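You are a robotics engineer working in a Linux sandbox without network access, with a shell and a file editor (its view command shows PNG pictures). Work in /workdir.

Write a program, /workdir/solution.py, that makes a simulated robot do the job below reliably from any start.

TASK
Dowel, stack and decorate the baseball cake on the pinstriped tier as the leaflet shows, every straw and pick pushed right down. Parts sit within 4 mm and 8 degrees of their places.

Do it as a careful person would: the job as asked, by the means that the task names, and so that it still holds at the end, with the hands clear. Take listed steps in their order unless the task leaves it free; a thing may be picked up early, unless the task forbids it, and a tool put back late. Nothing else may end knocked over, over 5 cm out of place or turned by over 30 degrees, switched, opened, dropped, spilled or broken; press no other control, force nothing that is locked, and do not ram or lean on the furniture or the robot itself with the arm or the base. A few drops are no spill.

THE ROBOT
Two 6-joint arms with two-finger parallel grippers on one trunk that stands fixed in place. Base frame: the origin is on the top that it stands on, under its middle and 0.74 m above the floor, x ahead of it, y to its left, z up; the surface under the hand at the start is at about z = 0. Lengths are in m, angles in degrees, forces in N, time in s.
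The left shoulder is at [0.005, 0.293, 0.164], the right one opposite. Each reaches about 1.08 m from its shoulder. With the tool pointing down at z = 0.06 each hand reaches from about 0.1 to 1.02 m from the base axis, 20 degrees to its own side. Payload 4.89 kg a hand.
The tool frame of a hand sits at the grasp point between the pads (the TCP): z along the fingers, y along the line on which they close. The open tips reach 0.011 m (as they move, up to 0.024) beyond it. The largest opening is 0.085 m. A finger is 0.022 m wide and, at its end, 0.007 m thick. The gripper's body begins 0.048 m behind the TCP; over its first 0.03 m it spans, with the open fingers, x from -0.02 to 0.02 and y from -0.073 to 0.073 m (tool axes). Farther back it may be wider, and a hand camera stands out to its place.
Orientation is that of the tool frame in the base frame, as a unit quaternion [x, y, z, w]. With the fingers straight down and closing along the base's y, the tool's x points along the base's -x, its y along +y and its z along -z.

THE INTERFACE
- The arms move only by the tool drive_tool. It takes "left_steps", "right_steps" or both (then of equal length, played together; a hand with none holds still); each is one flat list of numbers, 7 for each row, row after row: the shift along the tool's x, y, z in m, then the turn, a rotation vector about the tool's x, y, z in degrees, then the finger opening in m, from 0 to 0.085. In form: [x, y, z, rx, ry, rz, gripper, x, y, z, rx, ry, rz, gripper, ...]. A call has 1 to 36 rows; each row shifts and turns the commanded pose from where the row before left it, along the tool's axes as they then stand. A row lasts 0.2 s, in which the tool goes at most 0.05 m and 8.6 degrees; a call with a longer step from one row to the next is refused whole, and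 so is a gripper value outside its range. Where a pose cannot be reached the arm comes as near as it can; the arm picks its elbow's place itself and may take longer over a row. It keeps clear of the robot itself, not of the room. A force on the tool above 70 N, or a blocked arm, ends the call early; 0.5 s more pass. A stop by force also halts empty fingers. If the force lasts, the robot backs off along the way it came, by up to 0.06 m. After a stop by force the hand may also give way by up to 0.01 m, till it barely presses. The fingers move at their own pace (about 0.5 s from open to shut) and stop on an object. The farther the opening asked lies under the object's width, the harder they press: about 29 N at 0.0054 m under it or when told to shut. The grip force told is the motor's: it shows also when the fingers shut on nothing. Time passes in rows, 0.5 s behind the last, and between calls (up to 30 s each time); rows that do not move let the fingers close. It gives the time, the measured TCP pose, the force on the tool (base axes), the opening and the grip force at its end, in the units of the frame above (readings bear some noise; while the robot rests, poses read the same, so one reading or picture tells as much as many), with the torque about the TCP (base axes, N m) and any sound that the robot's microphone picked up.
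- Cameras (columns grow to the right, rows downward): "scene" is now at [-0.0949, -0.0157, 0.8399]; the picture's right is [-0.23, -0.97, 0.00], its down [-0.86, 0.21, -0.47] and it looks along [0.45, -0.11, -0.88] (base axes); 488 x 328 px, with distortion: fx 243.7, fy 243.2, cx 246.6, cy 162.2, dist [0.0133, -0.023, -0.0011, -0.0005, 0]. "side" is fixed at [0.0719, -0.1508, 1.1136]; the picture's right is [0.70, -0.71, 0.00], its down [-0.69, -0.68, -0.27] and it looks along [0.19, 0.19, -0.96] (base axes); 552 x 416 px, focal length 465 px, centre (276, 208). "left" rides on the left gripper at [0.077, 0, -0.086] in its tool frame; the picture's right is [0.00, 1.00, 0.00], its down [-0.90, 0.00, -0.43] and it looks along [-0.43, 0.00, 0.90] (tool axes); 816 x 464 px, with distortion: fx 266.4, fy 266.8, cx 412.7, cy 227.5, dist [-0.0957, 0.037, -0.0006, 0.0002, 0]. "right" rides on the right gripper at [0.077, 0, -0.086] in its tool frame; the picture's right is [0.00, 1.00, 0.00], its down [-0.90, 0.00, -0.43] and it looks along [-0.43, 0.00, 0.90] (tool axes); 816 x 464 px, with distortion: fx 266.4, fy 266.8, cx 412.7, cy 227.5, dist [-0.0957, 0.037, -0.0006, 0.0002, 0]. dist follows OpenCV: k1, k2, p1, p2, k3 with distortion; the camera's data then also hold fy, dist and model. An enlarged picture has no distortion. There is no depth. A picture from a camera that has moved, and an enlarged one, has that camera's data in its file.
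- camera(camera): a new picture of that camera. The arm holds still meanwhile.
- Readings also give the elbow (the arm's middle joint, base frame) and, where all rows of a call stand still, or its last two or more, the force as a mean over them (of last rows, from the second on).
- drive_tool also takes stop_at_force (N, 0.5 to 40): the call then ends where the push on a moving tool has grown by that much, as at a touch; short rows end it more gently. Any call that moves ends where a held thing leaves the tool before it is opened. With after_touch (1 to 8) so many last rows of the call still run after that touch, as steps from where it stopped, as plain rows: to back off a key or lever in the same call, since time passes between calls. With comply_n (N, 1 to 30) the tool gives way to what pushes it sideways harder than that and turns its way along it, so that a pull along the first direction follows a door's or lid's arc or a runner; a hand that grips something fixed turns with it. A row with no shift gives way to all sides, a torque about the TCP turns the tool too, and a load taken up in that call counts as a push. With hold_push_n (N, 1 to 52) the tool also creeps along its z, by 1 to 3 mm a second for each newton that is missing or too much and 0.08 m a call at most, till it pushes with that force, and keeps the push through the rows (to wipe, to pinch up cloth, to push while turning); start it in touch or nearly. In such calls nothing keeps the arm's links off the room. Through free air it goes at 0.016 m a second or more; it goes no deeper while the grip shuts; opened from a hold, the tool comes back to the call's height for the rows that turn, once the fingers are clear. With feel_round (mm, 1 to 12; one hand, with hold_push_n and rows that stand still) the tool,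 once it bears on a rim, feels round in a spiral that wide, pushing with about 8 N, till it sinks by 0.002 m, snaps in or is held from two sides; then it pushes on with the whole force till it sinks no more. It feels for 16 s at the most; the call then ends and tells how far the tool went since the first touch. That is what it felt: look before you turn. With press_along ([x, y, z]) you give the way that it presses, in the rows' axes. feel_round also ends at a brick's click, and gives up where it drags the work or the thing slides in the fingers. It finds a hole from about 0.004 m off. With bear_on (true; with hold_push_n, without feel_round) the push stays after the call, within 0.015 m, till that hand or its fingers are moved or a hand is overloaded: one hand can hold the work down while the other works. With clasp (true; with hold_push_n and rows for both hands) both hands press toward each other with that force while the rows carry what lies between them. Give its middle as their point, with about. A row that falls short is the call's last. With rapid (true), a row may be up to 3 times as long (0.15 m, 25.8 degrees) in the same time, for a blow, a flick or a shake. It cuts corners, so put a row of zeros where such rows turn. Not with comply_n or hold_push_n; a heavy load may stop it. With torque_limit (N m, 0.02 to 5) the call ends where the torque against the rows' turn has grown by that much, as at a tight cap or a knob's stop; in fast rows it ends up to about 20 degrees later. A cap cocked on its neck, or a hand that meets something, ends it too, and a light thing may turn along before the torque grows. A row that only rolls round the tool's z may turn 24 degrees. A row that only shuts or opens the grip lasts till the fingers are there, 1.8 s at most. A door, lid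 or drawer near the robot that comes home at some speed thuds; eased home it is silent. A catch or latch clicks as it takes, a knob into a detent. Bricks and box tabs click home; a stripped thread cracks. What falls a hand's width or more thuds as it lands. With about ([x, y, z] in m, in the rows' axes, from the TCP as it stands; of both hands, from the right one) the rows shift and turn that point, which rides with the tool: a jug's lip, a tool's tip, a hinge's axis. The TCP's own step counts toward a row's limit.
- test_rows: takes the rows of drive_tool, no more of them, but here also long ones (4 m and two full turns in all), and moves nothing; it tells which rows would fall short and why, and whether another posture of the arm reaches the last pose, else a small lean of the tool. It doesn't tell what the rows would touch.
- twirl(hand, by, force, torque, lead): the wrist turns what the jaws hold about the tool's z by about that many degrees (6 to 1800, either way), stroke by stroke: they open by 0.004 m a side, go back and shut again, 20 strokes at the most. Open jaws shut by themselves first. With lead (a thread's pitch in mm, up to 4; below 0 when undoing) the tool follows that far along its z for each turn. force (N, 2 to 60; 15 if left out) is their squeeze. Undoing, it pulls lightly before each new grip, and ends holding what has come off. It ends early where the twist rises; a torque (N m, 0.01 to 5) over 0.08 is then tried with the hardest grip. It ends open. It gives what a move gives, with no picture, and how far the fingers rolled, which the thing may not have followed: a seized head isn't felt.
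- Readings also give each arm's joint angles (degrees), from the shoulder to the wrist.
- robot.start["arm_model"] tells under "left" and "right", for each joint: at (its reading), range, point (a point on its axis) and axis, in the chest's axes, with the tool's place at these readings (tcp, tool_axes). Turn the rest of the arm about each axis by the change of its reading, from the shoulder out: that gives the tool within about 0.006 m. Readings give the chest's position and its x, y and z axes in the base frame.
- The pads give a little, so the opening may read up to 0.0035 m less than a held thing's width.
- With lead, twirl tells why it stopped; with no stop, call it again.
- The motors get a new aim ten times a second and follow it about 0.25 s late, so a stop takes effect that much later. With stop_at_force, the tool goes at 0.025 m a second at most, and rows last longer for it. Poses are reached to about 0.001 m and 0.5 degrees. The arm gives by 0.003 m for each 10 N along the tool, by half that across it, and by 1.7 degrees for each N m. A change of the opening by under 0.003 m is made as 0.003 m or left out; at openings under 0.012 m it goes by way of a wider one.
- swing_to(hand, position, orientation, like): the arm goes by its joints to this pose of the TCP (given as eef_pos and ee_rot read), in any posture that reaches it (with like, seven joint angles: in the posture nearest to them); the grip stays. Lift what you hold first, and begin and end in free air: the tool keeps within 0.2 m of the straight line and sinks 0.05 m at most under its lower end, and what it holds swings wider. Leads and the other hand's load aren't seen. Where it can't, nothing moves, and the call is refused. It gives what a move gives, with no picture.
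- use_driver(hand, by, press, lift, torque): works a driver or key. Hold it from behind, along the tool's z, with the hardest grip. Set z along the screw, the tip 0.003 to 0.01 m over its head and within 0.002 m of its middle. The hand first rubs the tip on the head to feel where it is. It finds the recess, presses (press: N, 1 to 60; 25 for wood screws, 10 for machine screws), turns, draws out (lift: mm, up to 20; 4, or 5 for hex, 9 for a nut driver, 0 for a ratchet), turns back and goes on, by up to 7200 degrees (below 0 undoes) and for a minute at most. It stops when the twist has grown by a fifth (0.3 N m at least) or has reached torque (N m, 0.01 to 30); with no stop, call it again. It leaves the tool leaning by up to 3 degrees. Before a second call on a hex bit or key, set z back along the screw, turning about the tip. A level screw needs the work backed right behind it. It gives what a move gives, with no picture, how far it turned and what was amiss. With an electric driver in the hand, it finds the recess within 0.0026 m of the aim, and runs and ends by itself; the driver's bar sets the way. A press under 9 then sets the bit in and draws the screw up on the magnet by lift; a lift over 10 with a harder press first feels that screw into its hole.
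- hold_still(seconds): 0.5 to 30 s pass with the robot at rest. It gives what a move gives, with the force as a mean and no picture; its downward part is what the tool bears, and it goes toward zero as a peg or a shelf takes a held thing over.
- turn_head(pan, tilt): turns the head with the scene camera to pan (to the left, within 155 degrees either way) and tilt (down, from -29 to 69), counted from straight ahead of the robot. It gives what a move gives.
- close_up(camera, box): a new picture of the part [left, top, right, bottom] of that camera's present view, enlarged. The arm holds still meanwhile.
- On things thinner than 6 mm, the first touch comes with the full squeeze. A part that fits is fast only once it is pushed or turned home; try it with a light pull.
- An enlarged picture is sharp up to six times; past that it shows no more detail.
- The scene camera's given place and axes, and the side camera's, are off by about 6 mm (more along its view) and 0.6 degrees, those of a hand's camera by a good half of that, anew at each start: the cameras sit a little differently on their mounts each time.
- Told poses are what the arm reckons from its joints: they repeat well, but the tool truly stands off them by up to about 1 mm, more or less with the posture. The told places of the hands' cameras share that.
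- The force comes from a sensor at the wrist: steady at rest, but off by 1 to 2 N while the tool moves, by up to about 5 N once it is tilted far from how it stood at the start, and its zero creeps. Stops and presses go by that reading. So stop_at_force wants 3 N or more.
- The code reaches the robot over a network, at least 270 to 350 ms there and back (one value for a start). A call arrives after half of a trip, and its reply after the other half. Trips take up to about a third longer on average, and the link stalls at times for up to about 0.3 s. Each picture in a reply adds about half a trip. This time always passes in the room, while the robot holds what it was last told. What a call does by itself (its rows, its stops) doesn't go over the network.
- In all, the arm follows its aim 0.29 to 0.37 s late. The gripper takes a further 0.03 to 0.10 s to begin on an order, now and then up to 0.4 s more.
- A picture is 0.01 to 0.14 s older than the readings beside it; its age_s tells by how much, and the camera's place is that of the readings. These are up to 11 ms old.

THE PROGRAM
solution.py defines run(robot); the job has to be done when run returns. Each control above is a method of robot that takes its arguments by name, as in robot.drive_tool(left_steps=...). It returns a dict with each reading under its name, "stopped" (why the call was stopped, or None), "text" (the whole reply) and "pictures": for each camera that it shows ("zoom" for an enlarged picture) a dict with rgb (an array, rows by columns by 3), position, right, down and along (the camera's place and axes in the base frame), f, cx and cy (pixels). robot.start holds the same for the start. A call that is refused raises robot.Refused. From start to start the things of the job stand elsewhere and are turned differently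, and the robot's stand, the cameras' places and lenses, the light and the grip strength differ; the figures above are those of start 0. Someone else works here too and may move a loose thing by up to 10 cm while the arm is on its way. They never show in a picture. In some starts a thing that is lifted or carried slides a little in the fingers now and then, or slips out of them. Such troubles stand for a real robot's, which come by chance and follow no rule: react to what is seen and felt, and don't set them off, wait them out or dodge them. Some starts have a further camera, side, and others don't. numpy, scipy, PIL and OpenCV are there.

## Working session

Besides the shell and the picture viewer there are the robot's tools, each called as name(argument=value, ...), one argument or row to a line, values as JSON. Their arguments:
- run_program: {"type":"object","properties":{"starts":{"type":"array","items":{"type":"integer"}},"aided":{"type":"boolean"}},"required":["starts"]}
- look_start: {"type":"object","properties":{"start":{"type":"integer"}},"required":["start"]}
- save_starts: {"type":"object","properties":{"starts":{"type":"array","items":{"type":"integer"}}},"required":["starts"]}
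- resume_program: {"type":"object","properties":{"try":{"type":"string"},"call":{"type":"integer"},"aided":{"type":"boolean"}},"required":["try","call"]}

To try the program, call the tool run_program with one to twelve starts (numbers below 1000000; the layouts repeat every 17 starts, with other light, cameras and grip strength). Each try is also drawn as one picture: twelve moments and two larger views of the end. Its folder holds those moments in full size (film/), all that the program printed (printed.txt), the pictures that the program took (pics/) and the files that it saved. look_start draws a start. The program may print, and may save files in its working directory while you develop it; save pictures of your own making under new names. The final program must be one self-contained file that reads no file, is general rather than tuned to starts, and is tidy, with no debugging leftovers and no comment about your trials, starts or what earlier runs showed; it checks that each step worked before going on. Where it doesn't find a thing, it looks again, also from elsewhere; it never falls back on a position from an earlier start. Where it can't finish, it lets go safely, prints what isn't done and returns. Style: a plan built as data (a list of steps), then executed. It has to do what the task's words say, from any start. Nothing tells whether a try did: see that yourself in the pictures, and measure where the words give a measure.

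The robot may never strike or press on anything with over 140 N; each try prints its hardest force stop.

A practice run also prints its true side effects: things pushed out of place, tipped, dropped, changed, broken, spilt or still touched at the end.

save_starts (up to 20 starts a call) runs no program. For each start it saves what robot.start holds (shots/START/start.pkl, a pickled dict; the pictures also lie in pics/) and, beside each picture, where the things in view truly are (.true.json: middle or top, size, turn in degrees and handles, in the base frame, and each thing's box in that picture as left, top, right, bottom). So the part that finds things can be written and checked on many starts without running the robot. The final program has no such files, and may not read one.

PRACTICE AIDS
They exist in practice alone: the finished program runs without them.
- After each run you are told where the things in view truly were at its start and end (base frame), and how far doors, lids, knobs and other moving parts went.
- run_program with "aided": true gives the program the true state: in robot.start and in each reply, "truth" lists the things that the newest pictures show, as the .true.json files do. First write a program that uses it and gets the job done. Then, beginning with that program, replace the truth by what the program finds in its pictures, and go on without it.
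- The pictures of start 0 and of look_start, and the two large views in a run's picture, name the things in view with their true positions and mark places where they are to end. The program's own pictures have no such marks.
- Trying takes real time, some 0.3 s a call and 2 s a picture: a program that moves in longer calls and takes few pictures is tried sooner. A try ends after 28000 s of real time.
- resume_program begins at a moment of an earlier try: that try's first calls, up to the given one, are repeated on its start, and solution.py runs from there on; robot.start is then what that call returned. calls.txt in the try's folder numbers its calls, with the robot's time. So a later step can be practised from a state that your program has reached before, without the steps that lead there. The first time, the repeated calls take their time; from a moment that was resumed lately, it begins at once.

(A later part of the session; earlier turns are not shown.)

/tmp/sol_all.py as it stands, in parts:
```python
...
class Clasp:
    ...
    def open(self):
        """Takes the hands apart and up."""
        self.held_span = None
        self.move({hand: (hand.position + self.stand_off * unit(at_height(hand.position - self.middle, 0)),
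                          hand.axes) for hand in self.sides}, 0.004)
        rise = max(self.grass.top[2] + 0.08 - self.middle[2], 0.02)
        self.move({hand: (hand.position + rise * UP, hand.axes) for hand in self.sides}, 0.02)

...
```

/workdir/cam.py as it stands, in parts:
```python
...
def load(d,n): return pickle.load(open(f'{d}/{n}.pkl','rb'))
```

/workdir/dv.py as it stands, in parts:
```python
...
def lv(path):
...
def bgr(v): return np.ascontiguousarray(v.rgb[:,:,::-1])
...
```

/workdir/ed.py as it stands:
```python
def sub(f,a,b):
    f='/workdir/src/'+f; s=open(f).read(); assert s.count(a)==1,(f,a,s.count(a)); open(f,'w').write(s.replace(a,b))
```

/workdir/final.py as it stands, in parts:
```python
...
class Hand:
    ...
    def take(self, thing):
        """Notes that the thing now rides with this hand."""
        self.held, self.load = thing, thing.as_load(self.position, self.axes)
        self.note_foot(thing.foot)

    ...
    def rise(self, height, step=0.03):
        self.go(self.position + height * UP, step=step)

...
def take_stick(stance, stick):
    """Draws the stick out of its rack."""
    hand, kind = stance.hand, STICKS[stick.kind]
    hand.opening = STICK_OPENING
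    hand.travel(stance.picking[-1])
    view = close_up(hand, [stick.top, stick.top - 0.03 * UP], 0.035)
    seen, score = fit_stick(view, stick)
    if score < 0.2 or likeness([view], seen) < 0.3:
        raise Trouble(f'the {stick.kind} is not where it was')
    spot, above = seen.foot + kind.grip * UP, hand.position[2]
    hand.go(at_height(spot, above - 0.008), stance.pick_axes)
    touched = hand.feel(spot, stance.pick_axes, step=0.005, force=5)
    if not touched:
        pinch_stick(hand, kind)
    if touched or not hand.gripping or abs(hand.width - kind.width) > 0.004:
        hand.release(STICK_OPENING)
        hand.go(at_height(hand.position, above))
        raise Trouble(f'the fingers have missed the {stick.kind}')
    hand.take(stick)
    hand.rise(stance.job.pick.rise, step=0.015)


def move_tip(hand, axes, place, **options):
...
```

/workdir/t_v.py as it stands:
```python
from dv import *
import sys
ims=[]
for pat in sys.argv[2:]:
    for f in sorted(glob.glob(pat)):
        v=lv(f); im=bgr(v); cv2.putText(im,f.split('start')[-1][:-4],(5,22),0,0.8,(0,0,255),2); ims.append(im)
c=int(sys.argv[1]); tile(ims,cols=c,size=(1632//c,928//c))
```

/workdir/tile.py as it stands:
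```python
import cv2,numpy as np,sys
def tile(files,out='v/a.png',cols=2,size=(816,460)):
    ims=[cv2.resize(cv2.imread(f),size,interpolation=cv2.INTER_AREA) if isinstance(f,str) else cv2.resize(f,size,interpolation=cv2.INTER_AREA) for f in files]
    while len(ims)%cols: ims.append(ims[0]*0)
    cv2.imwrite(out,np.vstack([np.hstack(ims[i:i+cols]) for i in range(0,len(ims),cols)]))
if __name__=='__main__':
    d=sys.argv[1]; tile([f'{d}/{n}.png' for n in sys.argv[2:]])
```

View /workdir/v/a.png

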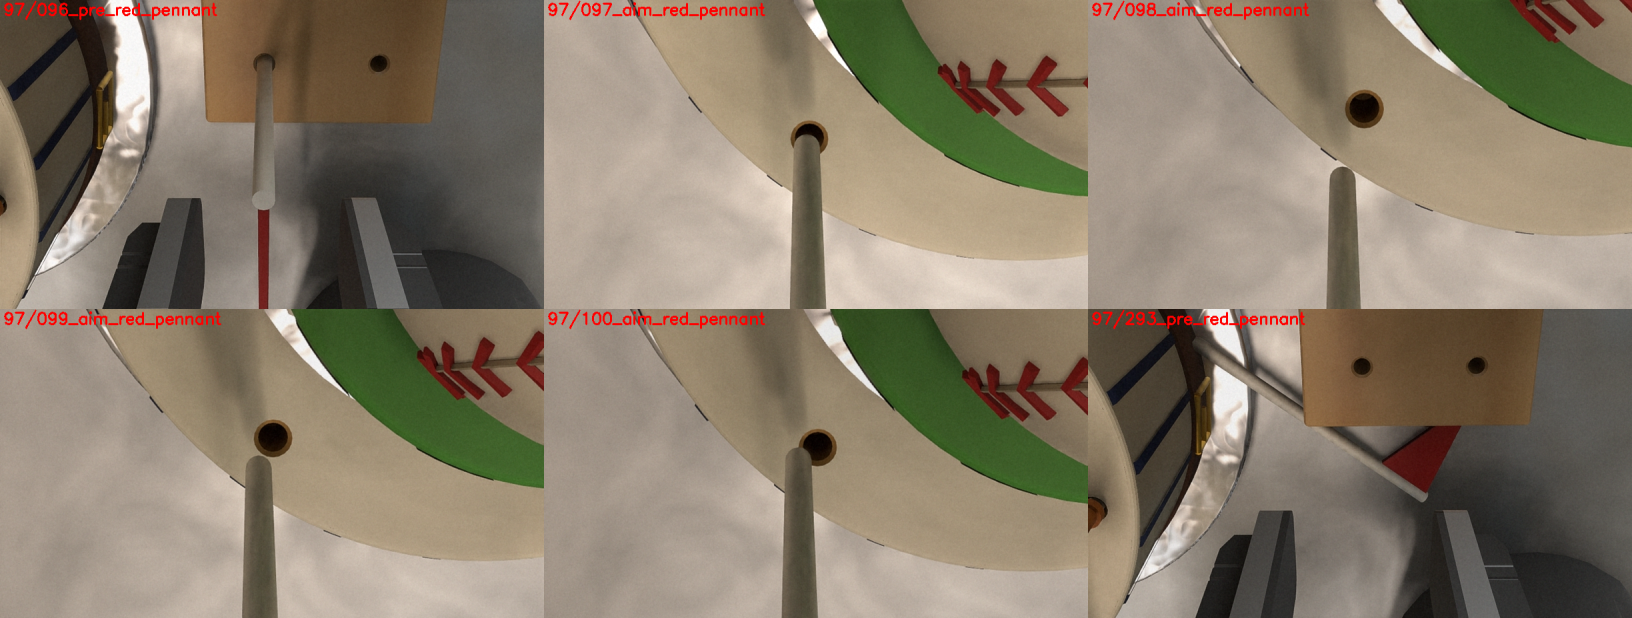

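```bash
cd /workdir; cat > t_97.py <<'EOF'
from dv import *
ims=[]
for n in range(97,113):
    f=glob.glob(f'runs/079_start97/{n:03d}_*')[0]
    d=pickle.load(open(f,'rb'))
    v=lv(f); im=bgr(v)
    ex = d if isinstance(d,dict) else None
    if n==97: print(type(d), d.keys() if ex else '')
    ims.append(im)
    try:
        for k,c in (('tip',(0,0,255)),('hole',(255,0,0))):
            p=v.pixels(np.array([d[k]]))[0] if hasattr(v,'pixels') else None
            cv2.circle(im,(int(p[0]),int(p[1])),4,c,-1)
    except Exception as e: print(e)
    cv2.putText(im,str(n),(5,22),0,0.8,(0,0,255),2)
    ims[-1]=im[:, 208:608]
tile(ims,cols=6,size=(272,315))
EOF
python3 t_97.py; cat dv.py | head -40; grep -n "def fit_tip" -A48 src/p5_find.py; grep -n "def hole_is_bare" -A25 src/p5_find.py;  grep -n "def fit_hole" -A40 src/p5_find.py
```

```text
<class 'dict'> dict_keys(['view', 'truth', 'tip', 'hole', 'kind'])
'NoneType' object is not subscriptable
'NoneType' object is not subscriptable
'NoneType' object is not subscriptable
'NoneType' object is not subscriptable
'NoneType' object is not subscriptable
'NoneType' object is not subscriptable
'NoneType' object is not subscriptable
'NoneType' object is not subscriptable
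'NoneType' object is not subscriptable
'NoneType' object is not subscriptable
'NoneType' object is not subscriptable
'NoneType' object is not subscriptable
'NoneType' object is not subscriptable
'NoneType' object is not subscriptable
'NoneType' object is not subscriptable
'NoneType' object is not subscriptable
import os,pickle,cv2,numpy as np,glob
G={}
def load_src():
    src=''.join(open(f).read() for f in sorted(glob.glob('/workdir/src/p[0-9]*.py')))
    import types,sys
    m=types.ModuleType('sol'); sys.modules['sol']=m; open('/tmp/sol_all.py','w').write(src); exec(compile(src,'/tmp/sol_all.py','exec'),m.__dict__); return m
S=load_src(); S.note=S.keepv=lambda *a,**k:None
np.set_printoptions(precision=4,suppress=True,linewidth=170)
def lv(path):
    d=pickle.load(open(path,'rb')); v=S.View.__new__(S.View); v.__dict__.update(d['view']); v.rgb=np.ascontiguousarray(cv2.imdecode(v.rgb,1)[:,:,::-1]); v.extra={k:x for k,x in d.items() if k!='view'}
    if getattr(v,'grey',None) is None:
        v.grey=v.measure_grey()
        if 'first_' not in path and 'glance' not in path:
            h='left' if 'left.pkl' in path else 'right' if 'right.pkl' in path else None
            h=h or ('left' if 'straw' in path or 'rod' in path else 'right')
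            f=lv(os.path.dirname(path)+'/first_%s.pkl'%h); v.grey=f.grey
    return v
def bgr(v): return np.ascontiguousarray(v.rgb[:,:,::-1])
from tile import tile
import sim,os
def tw(s):
    w=sim.world(s%17,S.__dict__); return w
def of(w,k): return [t for t in w if t.kind==k]
FIRST=[d for d in sorted(glob.glob('runs/018_start*')+glob.glob('runs/020_start*'))]
D20=sorted(glob.glob('runs/020_start*'))
def sn(d): return int(d.split('start')[-1])
def mount_of(d):
    f=d+'/mount.pkl'
    if not os.path.exists(f):
        fs=sorted(glob.glob(d+'/cal*.pkl')); h=fs[0].split('_')[-1][:-4]
        pickle.dump((h,S.fit_mount([lv(x) for x in fs+[d+'/first_%s.pkl'%h]],of(tw(sn(d)),'base')[0])),open(f,'wb'))
    return pickle.load(open(f,'rb'))
451:def fit_tip(view, tip, radius, middle):
452-    """Where a held stick's lower end is seen against a dark hole, and how clearly; its height is taken as known.
453-
454-    The end lies near the plane between the pads, of which `middle` is a point."""
455-    edges, side = Edges(view, tip, 0.00025), view.tool[:, 1]
456-    away = unit(at_height(tip - view.origin, 0))
457-    start = tip - (tip - middle) @ side * side
458-    end = arc(start, radius, heading(-away) + np.arange(-65, 66, 5))
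459-    sides = shaft(view, start, radius, 0.001, 0.001 + 3.5 * radius, 1)
460-    shifts = np.array([along * away + across * side for along in np.arange(-0.006, 0.0061, 0.0002)
461-                       for across in np.arange(-0.0044, 0.0045, 0.0002)])[:, None]
462-    clearness = edges.score(end, shifts, pale=True)
463-    best = np.argmax(clearness + 0.3 * edges.score(end, shifts) + 0.7 * edges.score(sides, shifts))
464-    note('tip', round(clearness[best], 2), ((start + shifts[best, 0] - tip) @ np.array([away, side]).T * 1000).round(1), round(shifts[best, 0] @ side * 1000, 1))  # dev
465-    return start + shifts[best, 0], clearness[best]
466-
467-
468-def hole_is_bare(view, hole):
469-    """Whether most of a narrow hole shows dark."""
470-    light = np.float32(view.tones[..., LIGHT])
471-    around = np.median(view.sample(light, hole + np.array(ring(0.0065, range(0, 360, 20)))))
472-    inside = view.sample(light, hole + np.array(ring(0.0008, range(0, 360, 60)) + ring(0.002, range(0, 360, 30))))
473-    note('bare', np.percentile(around - inside, (0, 30, 50)).round(2))  # dev
474-    return np.mean(inside < around - 0.75) > 0.7
475-
476-
477-def fit_hole(view, hole, tip, stem):
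478-    """Where a hole is that a held stick partly hides; None if it is unclear."""
479-    outline = hole_outline(hole, stem + 0.0003)
480-    rays = view.origin - outline.points
481-    heights = tip[2] - hole[2] + np.linspace(0, 0.05, 50)[:, None, None]
482-    sight_lines = outline.points + rays / rays[:, 2:] * heights
483-    hidden = (np.linalg.norm((sight_lines - tip)[..., :2], axis=-1) < stem + 0.0005).any(0)
484-    outline.weights = outline.weights * np.where(hidden, 0.05, 1)
485-    shift, score = Edges(view, hole, 0.0003).slide(outline, 0.005, 0.0004)
486-    note('hole', round(score, 2), (shift[:2] * 1000).round(1), round(hidden.mean(), 2))  # dev
487-    return hole + shift if score > 0.5 else None
488-
489-
490-def straw_pride(view, straw):
491-    """How far a straw stands out of its hole, by how far its colour reaches; None if it is not there."""
492-    ray = straw.top - view.origin
493-    away, spans = unit(at_height(ray, 0)), np.arange(0.002, 0.024, 0.0002)
494-    points = straw.top + np.outer(spans, away)[:, None] + np.outer((-0.001, 0, 0.001), np.cross(UP, away))
495-    coloured = colour_of(straw.kind, view.sample(view.tones, points)).mean(1) > 0.5
496-    if coloured.sum() < 3:
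497-        return None
498-    return (spans[coloured][-1] - STICKS[straw.kind].stem) * -ray[2] / (ray @ away)
499-
468:def hole_is_bare(view, hole):
469-    """Whether most of a narrow hole shows dark."""
470-    light = np.float32(view.tones[..., LIGHT])
471-    around = np.median(view.sample(light, hole + np.array(ring(0.0065, range(0, 360, 20)))))
472-    inside = view.sample(light, hole + np.array(ring(0.0008, range(0, 360, 60)) + ring(0.002, range(0, 360, 30))))
473-    note('bare', np.percentile(around - inside, (0, 30, 50)).round(2))  # dev
474-    return np.mean(inside < around - 0.75) > 0.7
475-
476-
477-def fit_hole(view, hole, tip, stem):
478-    """Where a hole is that a held stick partly hides; None if it is unclear."""
479-    outline = hole_outline(hole, stem + 0.0003)
480-    rays = view.origin - outline.points
481-    heights = tip[2] - hole[2] + np.linspace(0, 0.05, 50)[:, None, None]
482-    sight_lines = outline.points + rays / rays[:, 2:] * heights
483-    hidden = (np.linalg.norm((sight_lines - tip)[..., :2], axis=-1) < stem + 0.0005).any(0)
484-    outline.weights = outline.weights * np.where(hidden, 0.05, 1)
485-    shift, score = Edges(view, hole, 0.0003).slide(outline, 0.005, 0.0004)
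486-    note('hole', round(score, 2), (shift[:2] * 1000).round(1), round(hidden.mean(), 2))  # dev
487-    return hole + shift if score > 0.5 else None
488-
489-
490-def straw_pride(view, straw):
491-    """How far a straw stands out of its hole, by how far its colour reaches; None if it is not there."""
492-    ray = straw.top - view.origin
493-    away, spans = unit(at_height(ray, 0)), np.arange(0.002, 0.024, 0.0002)
477:def fit_hole(view, hole, tip, stem):
478-    """Where a hole is that a held stick partly hides; None if it is unclear."""
479-    outline = hole_outline(hole, stem + 0.0003)
480-    rays = view.origin - outline.points
481-    heights = tip[2] - hole[2] + np.linspace(0, 0.05, 50)[:, None, None]
482-    sight_lines = outline.points + rays / rays[:, 2:] * heights
483-    hidden = (np.linalg.norm((sight_lines - tip)[..., :2], axis=-1) < stem + 0.0005).any(0)
484-    outline.weights = outline.weights * np.where(hidden, 0.05, 1)
485-    shift, score = Edges(view, hole, 0.0003).slide(outline, 0.005, 0.0004)
486-    note('hole', round(score, 2), (shift[:2] * 1000).round(1), round(hidden.mean(), 2))  # dev
487-    return hole + shift if score > 0.5 else None
488-
489-
490-def straw_pride(view, straw):
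491-    """How far a straw stands out of its hole, by how far its colour reaches; None if it is not there."""
492-    ray = straw.top - view.origin
493-    away, spans = unit(at_height(ray, 0)), np.arange(0.002, 0.024, 0.0002)
494-    points = straw.top + np.outer(spans, away)[:, None] + np.outer((-0.001, 0, 0.001), np.cross(UP, away))
495-    coloured = colour_of(straw.kind, view.sample(view.tones, points)).mean(1) > 0.5
496-    if coloured.sum() < 3:
497-        return None
498-    return (spans[coloured][-1] - STICKS[straw.kind].stem) * -ray[2] / (ray @ away)
499-
500-
501-def first_line(views, outline, axis, reach):
502-    """How far a straight outline goes along an axis till it lies on an edge, or None."""
503-    ticks = np.arange(0, reach, 0.002)
504-    shifts = np.outer(ticks, axis)[:, None]
505-    scores = np.max([Edges(view, outline.points.mean(0) + axis * reach / 2, 0.0015).score(outline, shifts)
506-                     * view.clear_of_fingers(outline.points + shifts).mean(1) for view in views], axis=0)
507-    peaks = find_peaks(scores, height=max(0.12, 0.55 * scores.max()))[0]
508-    note('line', axis, [(round(ticks[i], 3), round(scores[i], 2)) for i in peaks])  # dev
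509-    return ticks[peaks[0]] if len(peaks) else None
510-
511-
512-def first_faint_line(view, start, end, axis, reach):
513-    """The same for a faint edge, which has to show in each third of its length; 0 if there is none."""
514-    ticks, thirds = np.arange(0, reach, 0.002), np.linspace(start, end, 4)
515-    edges = Edges(view, start, 0.0015)
516-    scores = [edges.score(edge(a, b), np.outer(ticks, axis)[:, None]) for a, b in zip(thirds, thirds[1:])]
517-    peaks = find_peaks(maximum_filter1d(scores, 3).min(0), height=0.045)[0]
```

View /workdir/v/a.png

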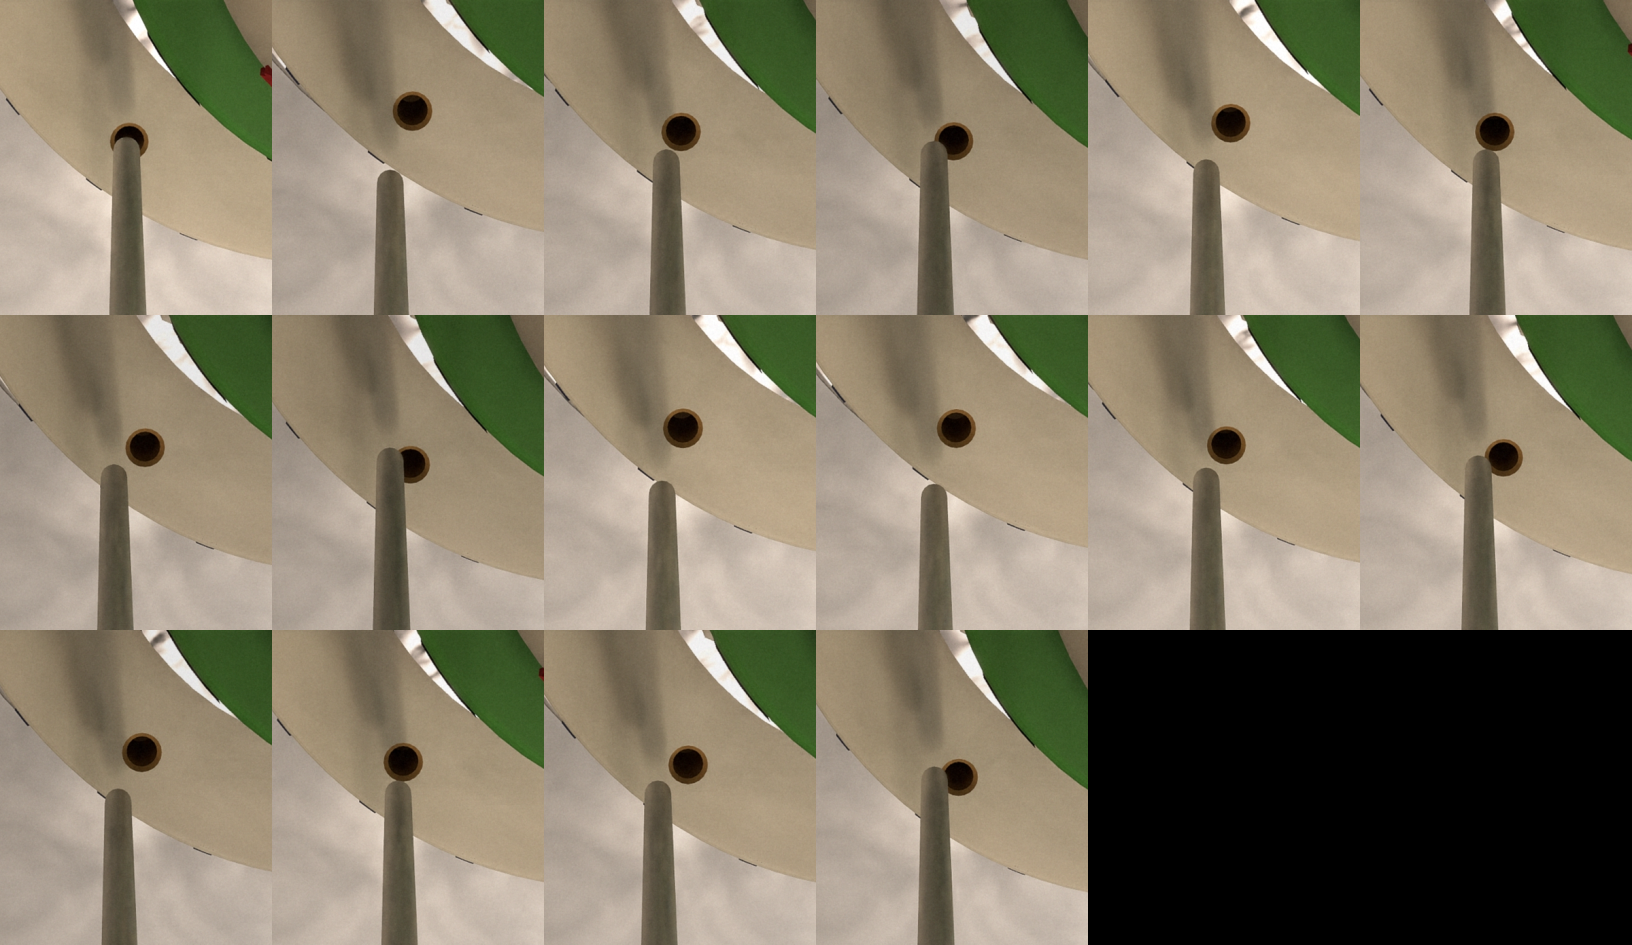

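```bash
cd /workdir; grep -n "def take" -A28 src/p3_motion.py; grep -n "def note_foot" -A12 src/p3_motion.py; grep -n "def fit_stick" -A32 src/p5_find.py; grep -h " pre " runs/079_*/log.txt runs/077_*/log.txt | python3 -c "
import sys,re,collections,numpy as np
d=collections.defaultdict(list)
for l in sys.stdin:
    m=re.match(r'\s*\d+ pre (.*?) ([-\d.]+) ([-\d.]+) \[(.*)\]',l)
    if m: d[m[1]].append(np.hypot(*map(float,m[4].split())))
for k,v in d.items(): print(k,len(v),np.percentile(v,[50,75,90,100]).round(1))
"
```

```text
42:    def take(self, thing):
43-        """Notes that the thing now rides with this hand."""
44-        self.held, self.load = thing, thing.as_load(self.position, self.axes)
45-        self.note_foot(thing.foot)
46-
47-    def note_foot(self, foot):
48-        self.hold = self.axes.T @ (foot - self.position)
49-
50-    def release(self, opening):
51-        self.held = self.load = None
52-        self.grip(opening)
53-
54-    def obstacle(self, joints=None):
55-        """The arm as balls, for the other arm to avoid."""
56-        centres, radii, _ = self.arm.body(self.joints if joints is None else joints,
57-                                          self.opening, self.load)
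58-        return centres.reshape(-1, 3), np.tile(radii, len(centres))
59-
60-    def space(self, ignore=(), partner=True):
61-        posts = [p for thing in self.rig.things if thing not in (*ignore, self.held) for p in thing.posts()]
62-        return Space(self.arm, self.rig.room, posts + [self.partner.arm.column()],
63-                     self.partner.obstacle() if partner else None)
64-
65-    def between(self, position, axes, shares):
66-        """Rows (position, axes, opening) at these shares of the straight way to a pose."""
67-        origin, first = self.position, self.axes
68-        twist = rotation_between(first, axes)
69-        return [(origin + share * (position - origin),
70-                 first @ Rotation.from_rotvec(share * twist, degrees=True).as_matrix(), self.opening)
47:    def note_foot(self, foot):
48-        self.hold = self.axes.T @ (foot - self.position)
49-
50-    def release(self, opening):
51-        self.held = self.load = None
52-        self.grip(opening)
53-
54-    def obstacle(self, joints=None):
55-        """The arm as balls, for the other arm to avoid."""
56-        centres, radii, _ = self.arm.body(self.joints if joints is None else joints,
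57-                                          self.opening, self.load)
58-        return centres.reshape(-1, 3), np.tile(radii, len(centres))
59-
443:def fit_stick(view, stick, reach=0.005):
444-    """The stick, upright under its top as a close picture shows that, and how sure this is."""
445-    stick = replace(stick, foot=stick.point((STICKS[stick.kind].lean, 0, 0)))
446-    outline = head_outline(view, stick)
447-    shift, score = Edges(view, outline.points[0], 0.0003).slide(outline, reach, 0.0004)
448-    return replace(stick, foot=stick.foot + shift), score
449-
450-
451-def fit_tip(view, tip, radius, middle):
452-    """Where a held stick's lower end is seen against a dark hole, and how clearly; its height is taken as known.
453-
454-    The end lies near the plane between the pads, of which `middle` is a point."""
455-    edges, side = Edges(view, tip, 0.00025), view.tool[:, 1]
456-    away = unit(at_height(tip - view.origin, 0))
457-    start = tip - (tip - middle) @ side * side
458-    end = arc(start, radius, heading(-away) + np.arange(-65, 66, 5))
459-    sides = shaft(view, start, radius, 0.001, 0.001 + 3.5 * radius, 1)
460-    shifts = np.array([along * away + across * side for along in np.arange(-0.006, 0.0061, 0.0002)
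461-                       for across in np.arange(-0.0044, 0.0045, 0.0002)])[:, None]
462-    clearness = edges.score(end, shifts, pale=True)
463-    best = np.argmax(clearness + 0.3 * edges.score(end, shifts) + 0.7 * edges.score(sides, shifts))
464-    note('tip', round(clearness[best], 2), ((start + shifts[best, 0] - tip) @ np.array([away, side]).T * 1000).round(1), round(shifts[best, 0] @ side * 1000, 1))  # dev
465-    return start + shifts[best, 0], clearness[best]
466-
467-
468-def hole_is_bare(view, hole):
469-    """Whether most of a narrow hole shows dark."""
470-    light = np.float32(view.tones[..., LIGHT])
471-    around = np.median(view.sample(light, hole + np.array(ring(0.0065, range(0, 360, 20)))))
472-    inside = view.sample(light, hole + np.array(ring(0.0008, range(0, 360, 60)) + ring(0.002, range(0, 360, 30))))
473-    note('bare', np.percentile(around - inside, (0, 30, 50)).round(2))  # dev
474-    return np.mean(inside < around - 0.75) > 0.7
475-
long straw 96 [0.5 0.7 1.2 4.5]
rod 24 [0.7 1.1 1.5 2.5]
short straw 72 [0.7 1.2 2.1 4.7]
candle 115 [1.2 2.5 3.3 5.4]
red pennant 26 [5.3 5.5 5.9 7.4]
yellow pennant 23 [4.2 4.4 4.8 5.4]
star 23 [0.9 1.6 1.9 4.5]
```

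```bash
cd /workdir; for s in 105 107; do echo "--- $s"; awk '/== ball/{f=1} /== candle 1/{f=0} f{print}' runs/079_start$s/log.txt | cut -c1-160; done; grep -n "short straw 1" -A14 runs/079_start105/log.txt | cut -c1-140 | head -40; for d in runs/079_*; do echo $d $(grep -c " tip " $d/log.txt) $(grep -c " entry " $d/log.txt); done
```

```text
--- 105
 653 == ball
 656 measure ball 0.96 [0. 0.]
 656 ball [ 0.3742 -0.2537  0.    ] False 
 656 stance right 0.4 0
 670 rod 0.66 [2.3 1.1 0. ]
 676 ball [0.  0.3 0. ]
 681 ball [0.1 0.  0. ]
 699 pinch [  0.2  -0.4 -26. ] 0.0813 12.1
 707 TROUBLE the ball has slipped out 
 707 == ball
 714 measure base 0.97 [0. 0.]
 718 measure ball 0.06 [ 14. -24.]
 718 lying 0.2 0.41 [ 0.395  -0.3207  0.0455] [-0.5147  0.8264  0.2284]
 718 lying 0.17 -0.03 [ 0.6679 -0.2923  0.0455] [ 0.8269 -0.1618 -0.5386]
 718 lying 0.38 -0.08 [0.4628 0.1297 0.0455] [ 0.0681  0.7942 -0.6038]
 718 lying 0.3 -0.05 [ 0.5342 -0.0398  0.0455] [ 0.5269  0.8419 -0.1166]
 731 measure ball 0.97 [ 0. -2.]
 734 measure ball 0.98 [0. 0.]
 734 ball [ 0.3945 -0.3281  0.    ] False 
 734 stance right 0.3 0
 747 rod 0.66 [0.6 0.1 0. ]
 754 ball [ 0.2 -0.1  0. ]
 758 ball [-0.3  0.   0. ]
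 776 pinch [ -0.6  -0.9 -26.4] 0.0816 11.8
 794 thread False [ 0.1  0.3 -7.2] 11.9
 801 seat [ 0.3631 -0.0337  0.1692] 12.2 [ 0.8 -0.4 -1.4]
 808 measure ball 0.97 [0. 0.]
 808 stacked [1.7332 1.8072] -0.1861664035336048 
--- 107
 525 == ball
 529 measure ball 0.97 [0. 0.]
 529 ball [ 0.4038 -0.3009  0.    ] False 
 534 stance right 0.1 0
 544 rod 0.67 [-0.6 -1.5  0. ]
 549 ball [0.5 0.2 0. ]
 553 ball [-0.1  0.1  0. ]
 570 pinch [ -0.1   0.4 -24.8] 0.0815 14.0
 579 TROUBLE the ball has slipped out 
 579 == ball
 585 measure base 0.96 [0. 0.]
 588 measure ball -0.56 [-24.  24.]
 588 lying 0.21 0.1 [0.4612 0.2526 0.0455] [-0.6645  0.5898 -0.4589]
 588 lying 0.33 0.0 [0.3338 0.3267 0.0455] [ 0.0155  0.6429 -0.7658]
 598 measure ball -0.16 [-16. -24.]
 598 lying 0.26 0.0 [0.3434 0.3367 0.0455] [ 0.2674  0.0232 -0.9633]
 598 lying 0.2 -0.04 [0.4726 0.2066 0.0455] [ 0.8207 -0.0335 -0.5704]
 598 lying 0.16 0.09 [ 0.5173 -0.0029  0.0455] [-0.3504 -0.7463 -0.5659]
 598 lying 0.22 -0.04 [0.4803 0.2867 0.0455] [ 0.7043 -0.5433 -0.4569]
 611 lying 0.28 -0.03 [0.4466 0.2274 0.0455] [ 0.0614 -0.1163 -0.9913]
 611 lying 0.3 0.0 [0.3798 0.3253 0.0455] [ 0.2362  0.6219 -0.7467]
 630 lying 0.4 -0.08 [ 0.4695 -0.1156  0.0455] [ 0.4638 -0.4461 -0.7655]
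 630 lying 0.33 -0.02 [ 0.5429 -0.2132  0.0455] [ 0.3808 -0.568  -0.7296]
 639 measure ball 0.18 [ 24. -16.]
 639 lying 0.15 -0.01 [ 0.4475 -0.116   0.0455] [-0.2368  0.0932 -0.9671]
 639 lying 0.16 0.11 [0.4195 0.1789 0.0455] [0.9098 0.3786 0.1704]
 639 lying 0.18 0.06 [0.4223 0.0864 0.0455] [ 0.6818  0.5934 -0.4278]
 639 lying 0.35 0.0 [0.3637 0.1407 0.0455] [-0.1728  0.7705 -0.6135]
 639 lying 0.22 0.03 [0.4236 0.092  0.0455] [ 0.7913  0.3082 -0.5281]
 657 measure ball 0.03 [-22.  -2.]
 657 lying 0.14 0.0 [0.3448 0.1451 0.0455] [-0.2576  0.0745 -0.9634]
 657 lying 0.1 0.21 [ 0.3736 -0.0301  0.0455] [-0.662  -0.7371  0.1358]
 657 lying 0.23 -0.12 [ 0.5168 -0.1462  0.0455] [ 0.6049 -0.7577 -0.2448]
 670 lying 0.3 -0.11 [0.3574 0.254  0.0455] [-0.035   0.0235 -0.9991]
 677 lying 0.27 0.49 [ 0.5469 -0.3906  0.0455] [-0.1409  0.9588  0.2467]
 687 measure ball 0.92 [  4. -16.]
 687 ball [ 0.5513 -0.4066  0.    ] False 
 687 stance right 1.1 11
 698 rod 0.62 [0.6 0.1 0. ]
 702 ball [0.4 0.3 0. ]
 707 ball [-0.2 -0.2  0. ]
 724 pinch [  0.3  -0.2 -24.9] 0.0815 13.4
 741 thread False [-0.3 -0.3 -7.6] 11.9
 747 seat [ 0.2982 -0.066   0.1692] 12.5 [-0.5 -0.4 -2.4]
 754 measure ball 0.97 [0. 0.]
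 754 stacked [0.6031 0.3256] -0.7686825403456794 
116: 446 == short straw 1
117- 451 stance left 0.0 0
118- 455 pre short straw 0.96 1.0 [-0.5  0. ]
119- 467 grip 0.005 0.0121 9.1
120- 474 hole 0.9 [-2.4  0.6] 0.35
121- 476 tip 1.13 [-4.8  0.1] -0.6
122- 484 entry 3 [ 0.3 -0.2 -4.7]
123- 486 entry 5 [-0.2 -0.9 -7.2]
124- 491 home 16.1 True
125- 497 home 35.5 False
126- 500 pride 0.005850033328149827
127- 514 pride 0.005828076867957032
128- 528 pride 0.005332075347497297
129- 541 TROUBLE the short straw is not seen to be home 
130: 541 == short straw 1
131- 546 measure rack 1.0 [0. 0.]
132- 546 unclear set()
133- 551 measure base 0.98 [0. 0.]
134- 556 measure grass 0.88 [4. 0.]
135- 560 pride -0.010329937887455504
136- 560 == short straw 2
137- 565 stance left 0.9 8
138: 570 pre short straw 1.09 1.0 [0.5 0.5]
139- 582 grip 0.005 0.0121 7.2
140- 588 hole 0.97 [-1.7  0.8] 0.37
141- 591 tip 1.18 [0. 1.] -0.0
142- 600 entry 3 [-0.4  0.3 -7.8]
143- 604 home 36.1 False
144- 608 pride 0.002089342736631569
145- 608 true  [ 0.3483 -0.0048  0.169 ]
146- 608 == short straw 3
147- 613 stance right 0.1 0
148- 619 pre short straw 0.98 1.0 [ 1.5 -0.3]
149- 627 grip 0.005 0.0121 21.1
150- 634 hole 0.97 [-0.6 -0.4] 0.32
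151- 637 tip 0.57 [ 1.6 -0.9] 0.2
152- 645 entry 3 [ 0.2 -0.  -7.9]
runs/079_start100 16 18
runs/079_start101 16 18
runs/079_start102 18 17
runs/079_start103 17 17
runs/079_start104 18 19
runs/079_start105 18 19
runs/079_start106 16 17
runs/079_start107 23 34
runs/079_start108 18 17
runs/079_start97 185 39
runs/079_start98 16 18
runs/079_start99 21 17
```

```bash
cd /workdir; grep -n "class Job" -A22 src/p3_motion.py; grep -n "TILTS" src/*.py | head; grep -n "def fingers_down" -A10 src/*.py; grep -h " tip " runs/079_*/log.txt runs/077_*/log.txt | python3 -c "
import sys,re,numpy as np
v=[]
for l in sys.stdin:
    m=re.match(r'\s*\d+ tip ([-\d.]+) \[(.*)\] ([-\d.]+)',l)
    if m and float(m[1])>0.5: v.append([*map(float,m[2].split()),float(m[3])])
v=np.array(v); print(len(v)); print(np.percentile(v,[0,1,10,50,90,99,100],axis=0).round(1))
"; python3 t_v.py 3 "runs/079_start105/04[4-9]_*short*" "runs/079_start105/05[0-4]_*short*"
```

```text
312:class Job:
313-    """Taking a thing and setting it down, with the ways to hold the tool that suit it."""
314-    pick: Visit
315-    place: Visit
316-    yaws: tuple = tuple(ROUND_YAWS)     # of the tool when it takes the thing
317-    turns: list = None                  # from there to setting it down; None for any
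318-    tilts: tuple = TILTS                # about the tool's x and y, the smallest first
319-    yaw_costs: tuple = 0.0
320-    swing: float = 0.0                  # a further tilt about the tool's y on the way
321-
322-    def pick_axes(self, tilt):
323-        return np.array([fingers_down(yaw) for yaw in self.yaws]) @ turn('xy', tilt)
324-
325-    def place_axes(self, tilt):
326-        yaws = ROUND_YAWS if self.turns is None else np.add.outer(self.turns, self.yaws).ravel()
327-        return replace(self, yaws=yaws).pick_axes(tilt) @ turn('y', self.swing)
328-
329-
330-@dataclass
331-class Stance:
332-    """How one hand does a job."""
333-    job: Job
334-    hand: Hand
src/p3_motion.py:253:TILTS = tuple((0, pitch) for pitch in (0, -8, 8, -16, 16, -24, 24, -32, 32))
src/p3_motion.py:318:    tilts: tuple = TILTS                # about the tool's x and y, the smallest first
src/p4_view.py:9:LOOK_TILTS = (10, 20, 0, 30, -10, 42, -22)
src/p4_view.py:126:def go_and_look(hands, target, distance, yaws=ROUND_YAWS, tilts=LOOK_TILTS, ignore=()):
src/p6_survey.py:120:                        sorted(LOOK_TILTS, key=lambda other: abs(other - tilt)))
src/p9_ball.py:7:BALL_TILTS = ((0, 0), (6, 0), (-6, 0), (11, 0), (-11, 0), (0, 14), (0, -14), (0, 22), (0, -22), (0, 30), (0, -30))
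src/p9_ball.py:18:    return Job(pick, place, turns=[rig.the('base').yaw - ball.yaw], tilts=BALL_TILTS, yaw_costs=200 * tipping)
src/p9a_roll.py:6:TAKING_TILTS = TILTS + ((14, 0), (-14, 0), (0, 42))
src/p9a_roll.py:9:HOOK_TILTS = [(aside, side * lean) for aside, lean in HOOK_LEANS for side in (1, -1)]
src/p9a_roll.py:11:DRAG_TILTS = ((0, 0), (0, 10), (0, -10), (12, 0), (-12, 0), (0, 20), (0, -20), (0, 30), (0, 40))
src/p1_arm.py:55:def fingers_down(yaw, tilt=0.0):
src/p1_arm.py-56-    """Tool axes with the camera on the side `yaw`; `tilt` raises the camera over the fingers."""
src/p1_arm.py-57-    return turn('z', yaw) @ np.diag([1.0, -1.0, -1.0]) @ turn('y', tilt)
src/p1_arm.py-58-
src/p1_arm.py-59-
src/p1_arm.py-60-# ---------------------------------------------------------------- the arms
src/p1_arm.py-61-
src/p1_arm.py-62-CAMERA = np.array([0.077, 0.0, -0.086])
src/p1_arm.py-63-HOUSING, UPPER_ARM, FOREARM, GRIPPER, LOAD = range(5)
src/p1_arm.py-64-LEAST_GAP = np.array([-0.001, 0.002, 0.002, 0.002, 0.002])
src/p1_arm.py-65-
398
[[-4.8 -3.4 -1.5]
 [-3.5 -2.6 -1.4]
 [-1.  -1.  -0.8]
 [ 0.2  0.3  0.2]
 [ 1.6  2.   1.2]
 [ 2.6  3.5  1.7]
 [ 3.8  4.3  2. ]]
```

View /workdir/v/a.png

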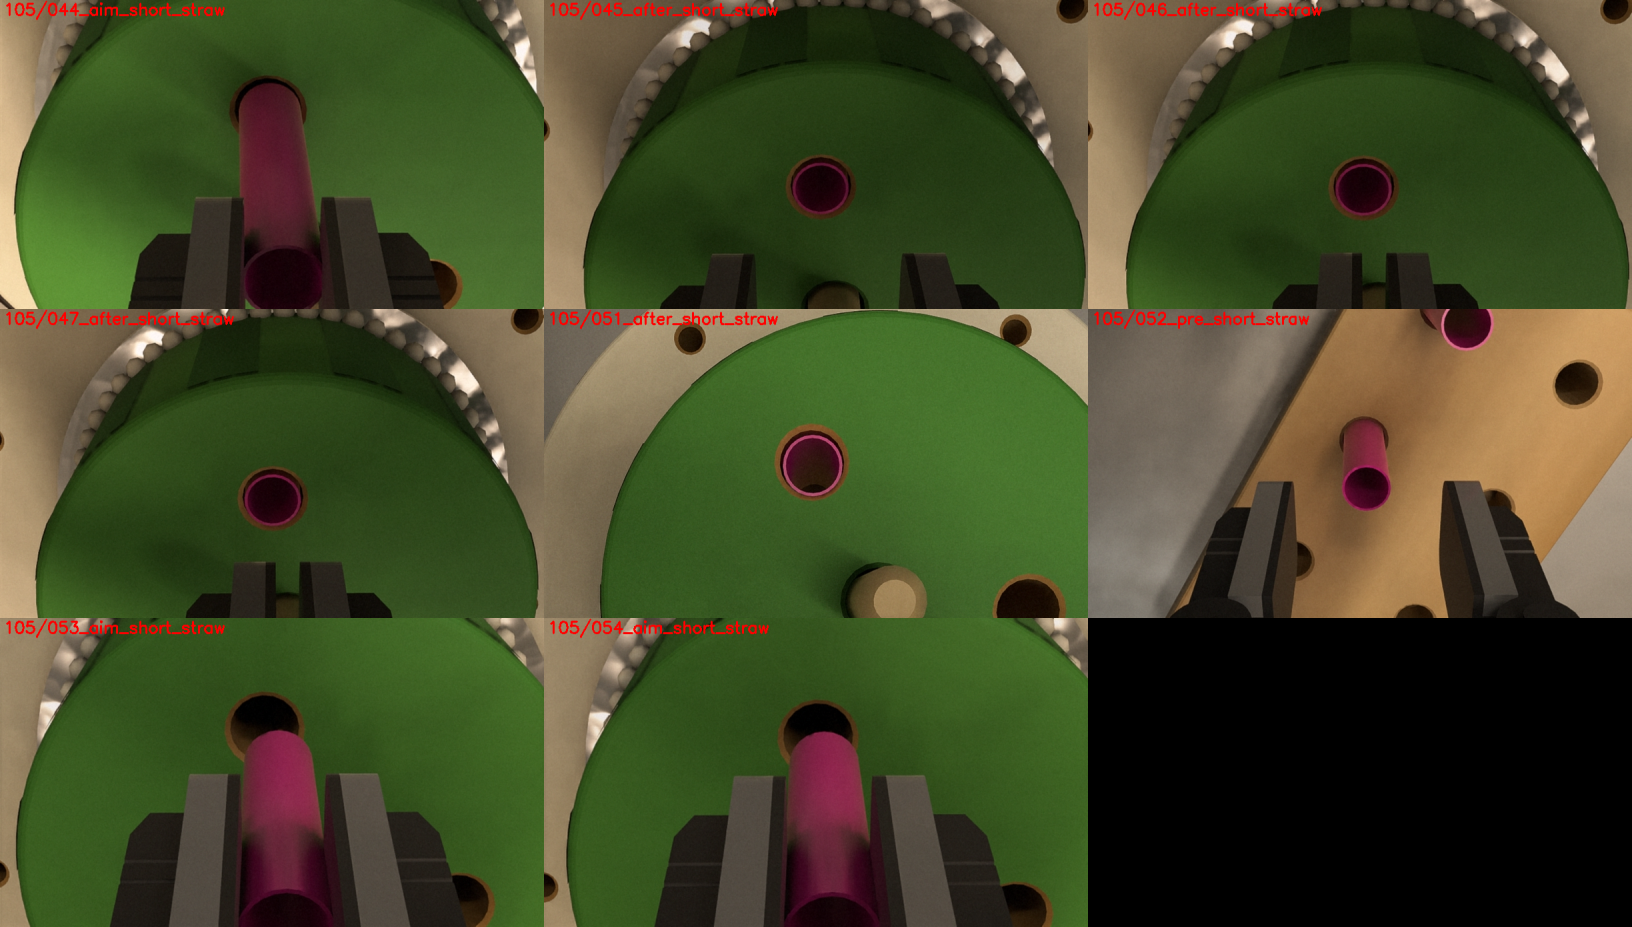

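```bash
cd /workdir; python3 - <<'EOF'
from ed import sub
sub('p7_sticks.py', """    hand.take(stick)
    hand.rise(stance.job.pick.rise, step=0.015)
""", """    hand.take(stick)
    hand.hold[1] = 0.0      # the pads centre it
    hand.rise(stance.job.pick.rise, step=0.015)
""")
EOF
grep -n "hand.hold\|\.hold" src/p*.py | head -30; ./fin.sh; wc -l final.py; grep -n "note(\|keepv\|DEV\|truth" final.py | head
python3 - <<'EOF'
import glob,cv2,numpy as np
from tile import tile
ims=[]
for d in sorted(glob.glob('/workdir/runs/079_*'),key=lambda d:int(d.split('start')[-1])):
    f=sorted(glob.glob(d+'/film/*.png'))[-1]; im=cv2.imread(f)
    hsv=cv2.cvtColor(im,cv2.COLOR_BGR2HSV); m=((hsv[...,0]>40)&(hsv[...,0]<75)&(hsv[...,1]>110)&(hsv[...,2]>40)).astype(np.uint8)
    n,l,st,c=cv2.connectedComponentsWithStats(cv2.dilate(m,np.ones((5,5),np.uint8)))
    i=1+np.argmax(st[1:,4]); x,y=c[i].astype(int); r=int(max(st[i,2],st[i,3])*1.3)
    p=cv2.copyMakeBorder(im,r,r,r,r,0)[y:y+2*r,x:x+2*r]; p=cv2.resize(p,(400,400),interpolation=cv2.INTER_CUBIC)
    cv2.putText(p,d.split('start')[-1],(5,25),0,0.9,(0,0,255),2); ims.append(p)
tile(ims,cols=4,size=(400,400))
EOF
```

```text
src/p3_motion.py:25:        self.held = self.load = self.hold = None
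src/p3_motion.py:40:    held_foot = property(lambda self: self.position + self.axes @ self.hold)
src/p3_motion.py:48:        self.hold = self.axes.T @ (foot - self.position)
src/p5_find.py:87:        level = np.min([view.sample(np.float32(image), grid + z * UP) * view.holds(grid + z * UP)
src/p5_find.py:124:    return (ramp(inner - outer, 0.02, 0.1) * inside * view.holds(middles + 1.15 * spokes)).mean(1)
src/p5_find.py:199:        return (strength * view.holds(points) * outline.weights).sum(-1) / outline.weights.sum(-1)
src/p5_find.py:230:        if view.holds(expected, 10):
src/p5_find.py:325:        colour = ((view.sample(pale, skin) - 0.5 * bare) * (2 * bare - 1) * view.holds(skin)).mean(1)
src/p5_find.py:371:        shown = view.holds(points).all(0)
src/p7_sticks.py:108:    hand.hold[1] = 0.0      # the pads centre it
src/p7_sticks.py:114:    return hand.feel(place - axes @ hand.hold, axes, **options)
src/p7_sticks.py:178:        pivot = PAD_MIDDLE * unit(hand.hold)
src/p7_sticks.py:179:        hand.hold, hand.load[:, :3] = pivot + swing @ (hand.hold - pivot), hand.load[:, :3] @ swing.T
src/p7_sticks.py:209:    level, limit = mouth - axes @ hand.hold, STICKS[hand.held.kind].grip - finger_reach(0) - 0.002
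src/p9_ball.py:110:        level = rod_top + offset - axes @ hand.hold
once: []
dev: ['    def open(self):', '        clasp.open()']
long: [] 2904
undefined: set()
2904 final.py
```

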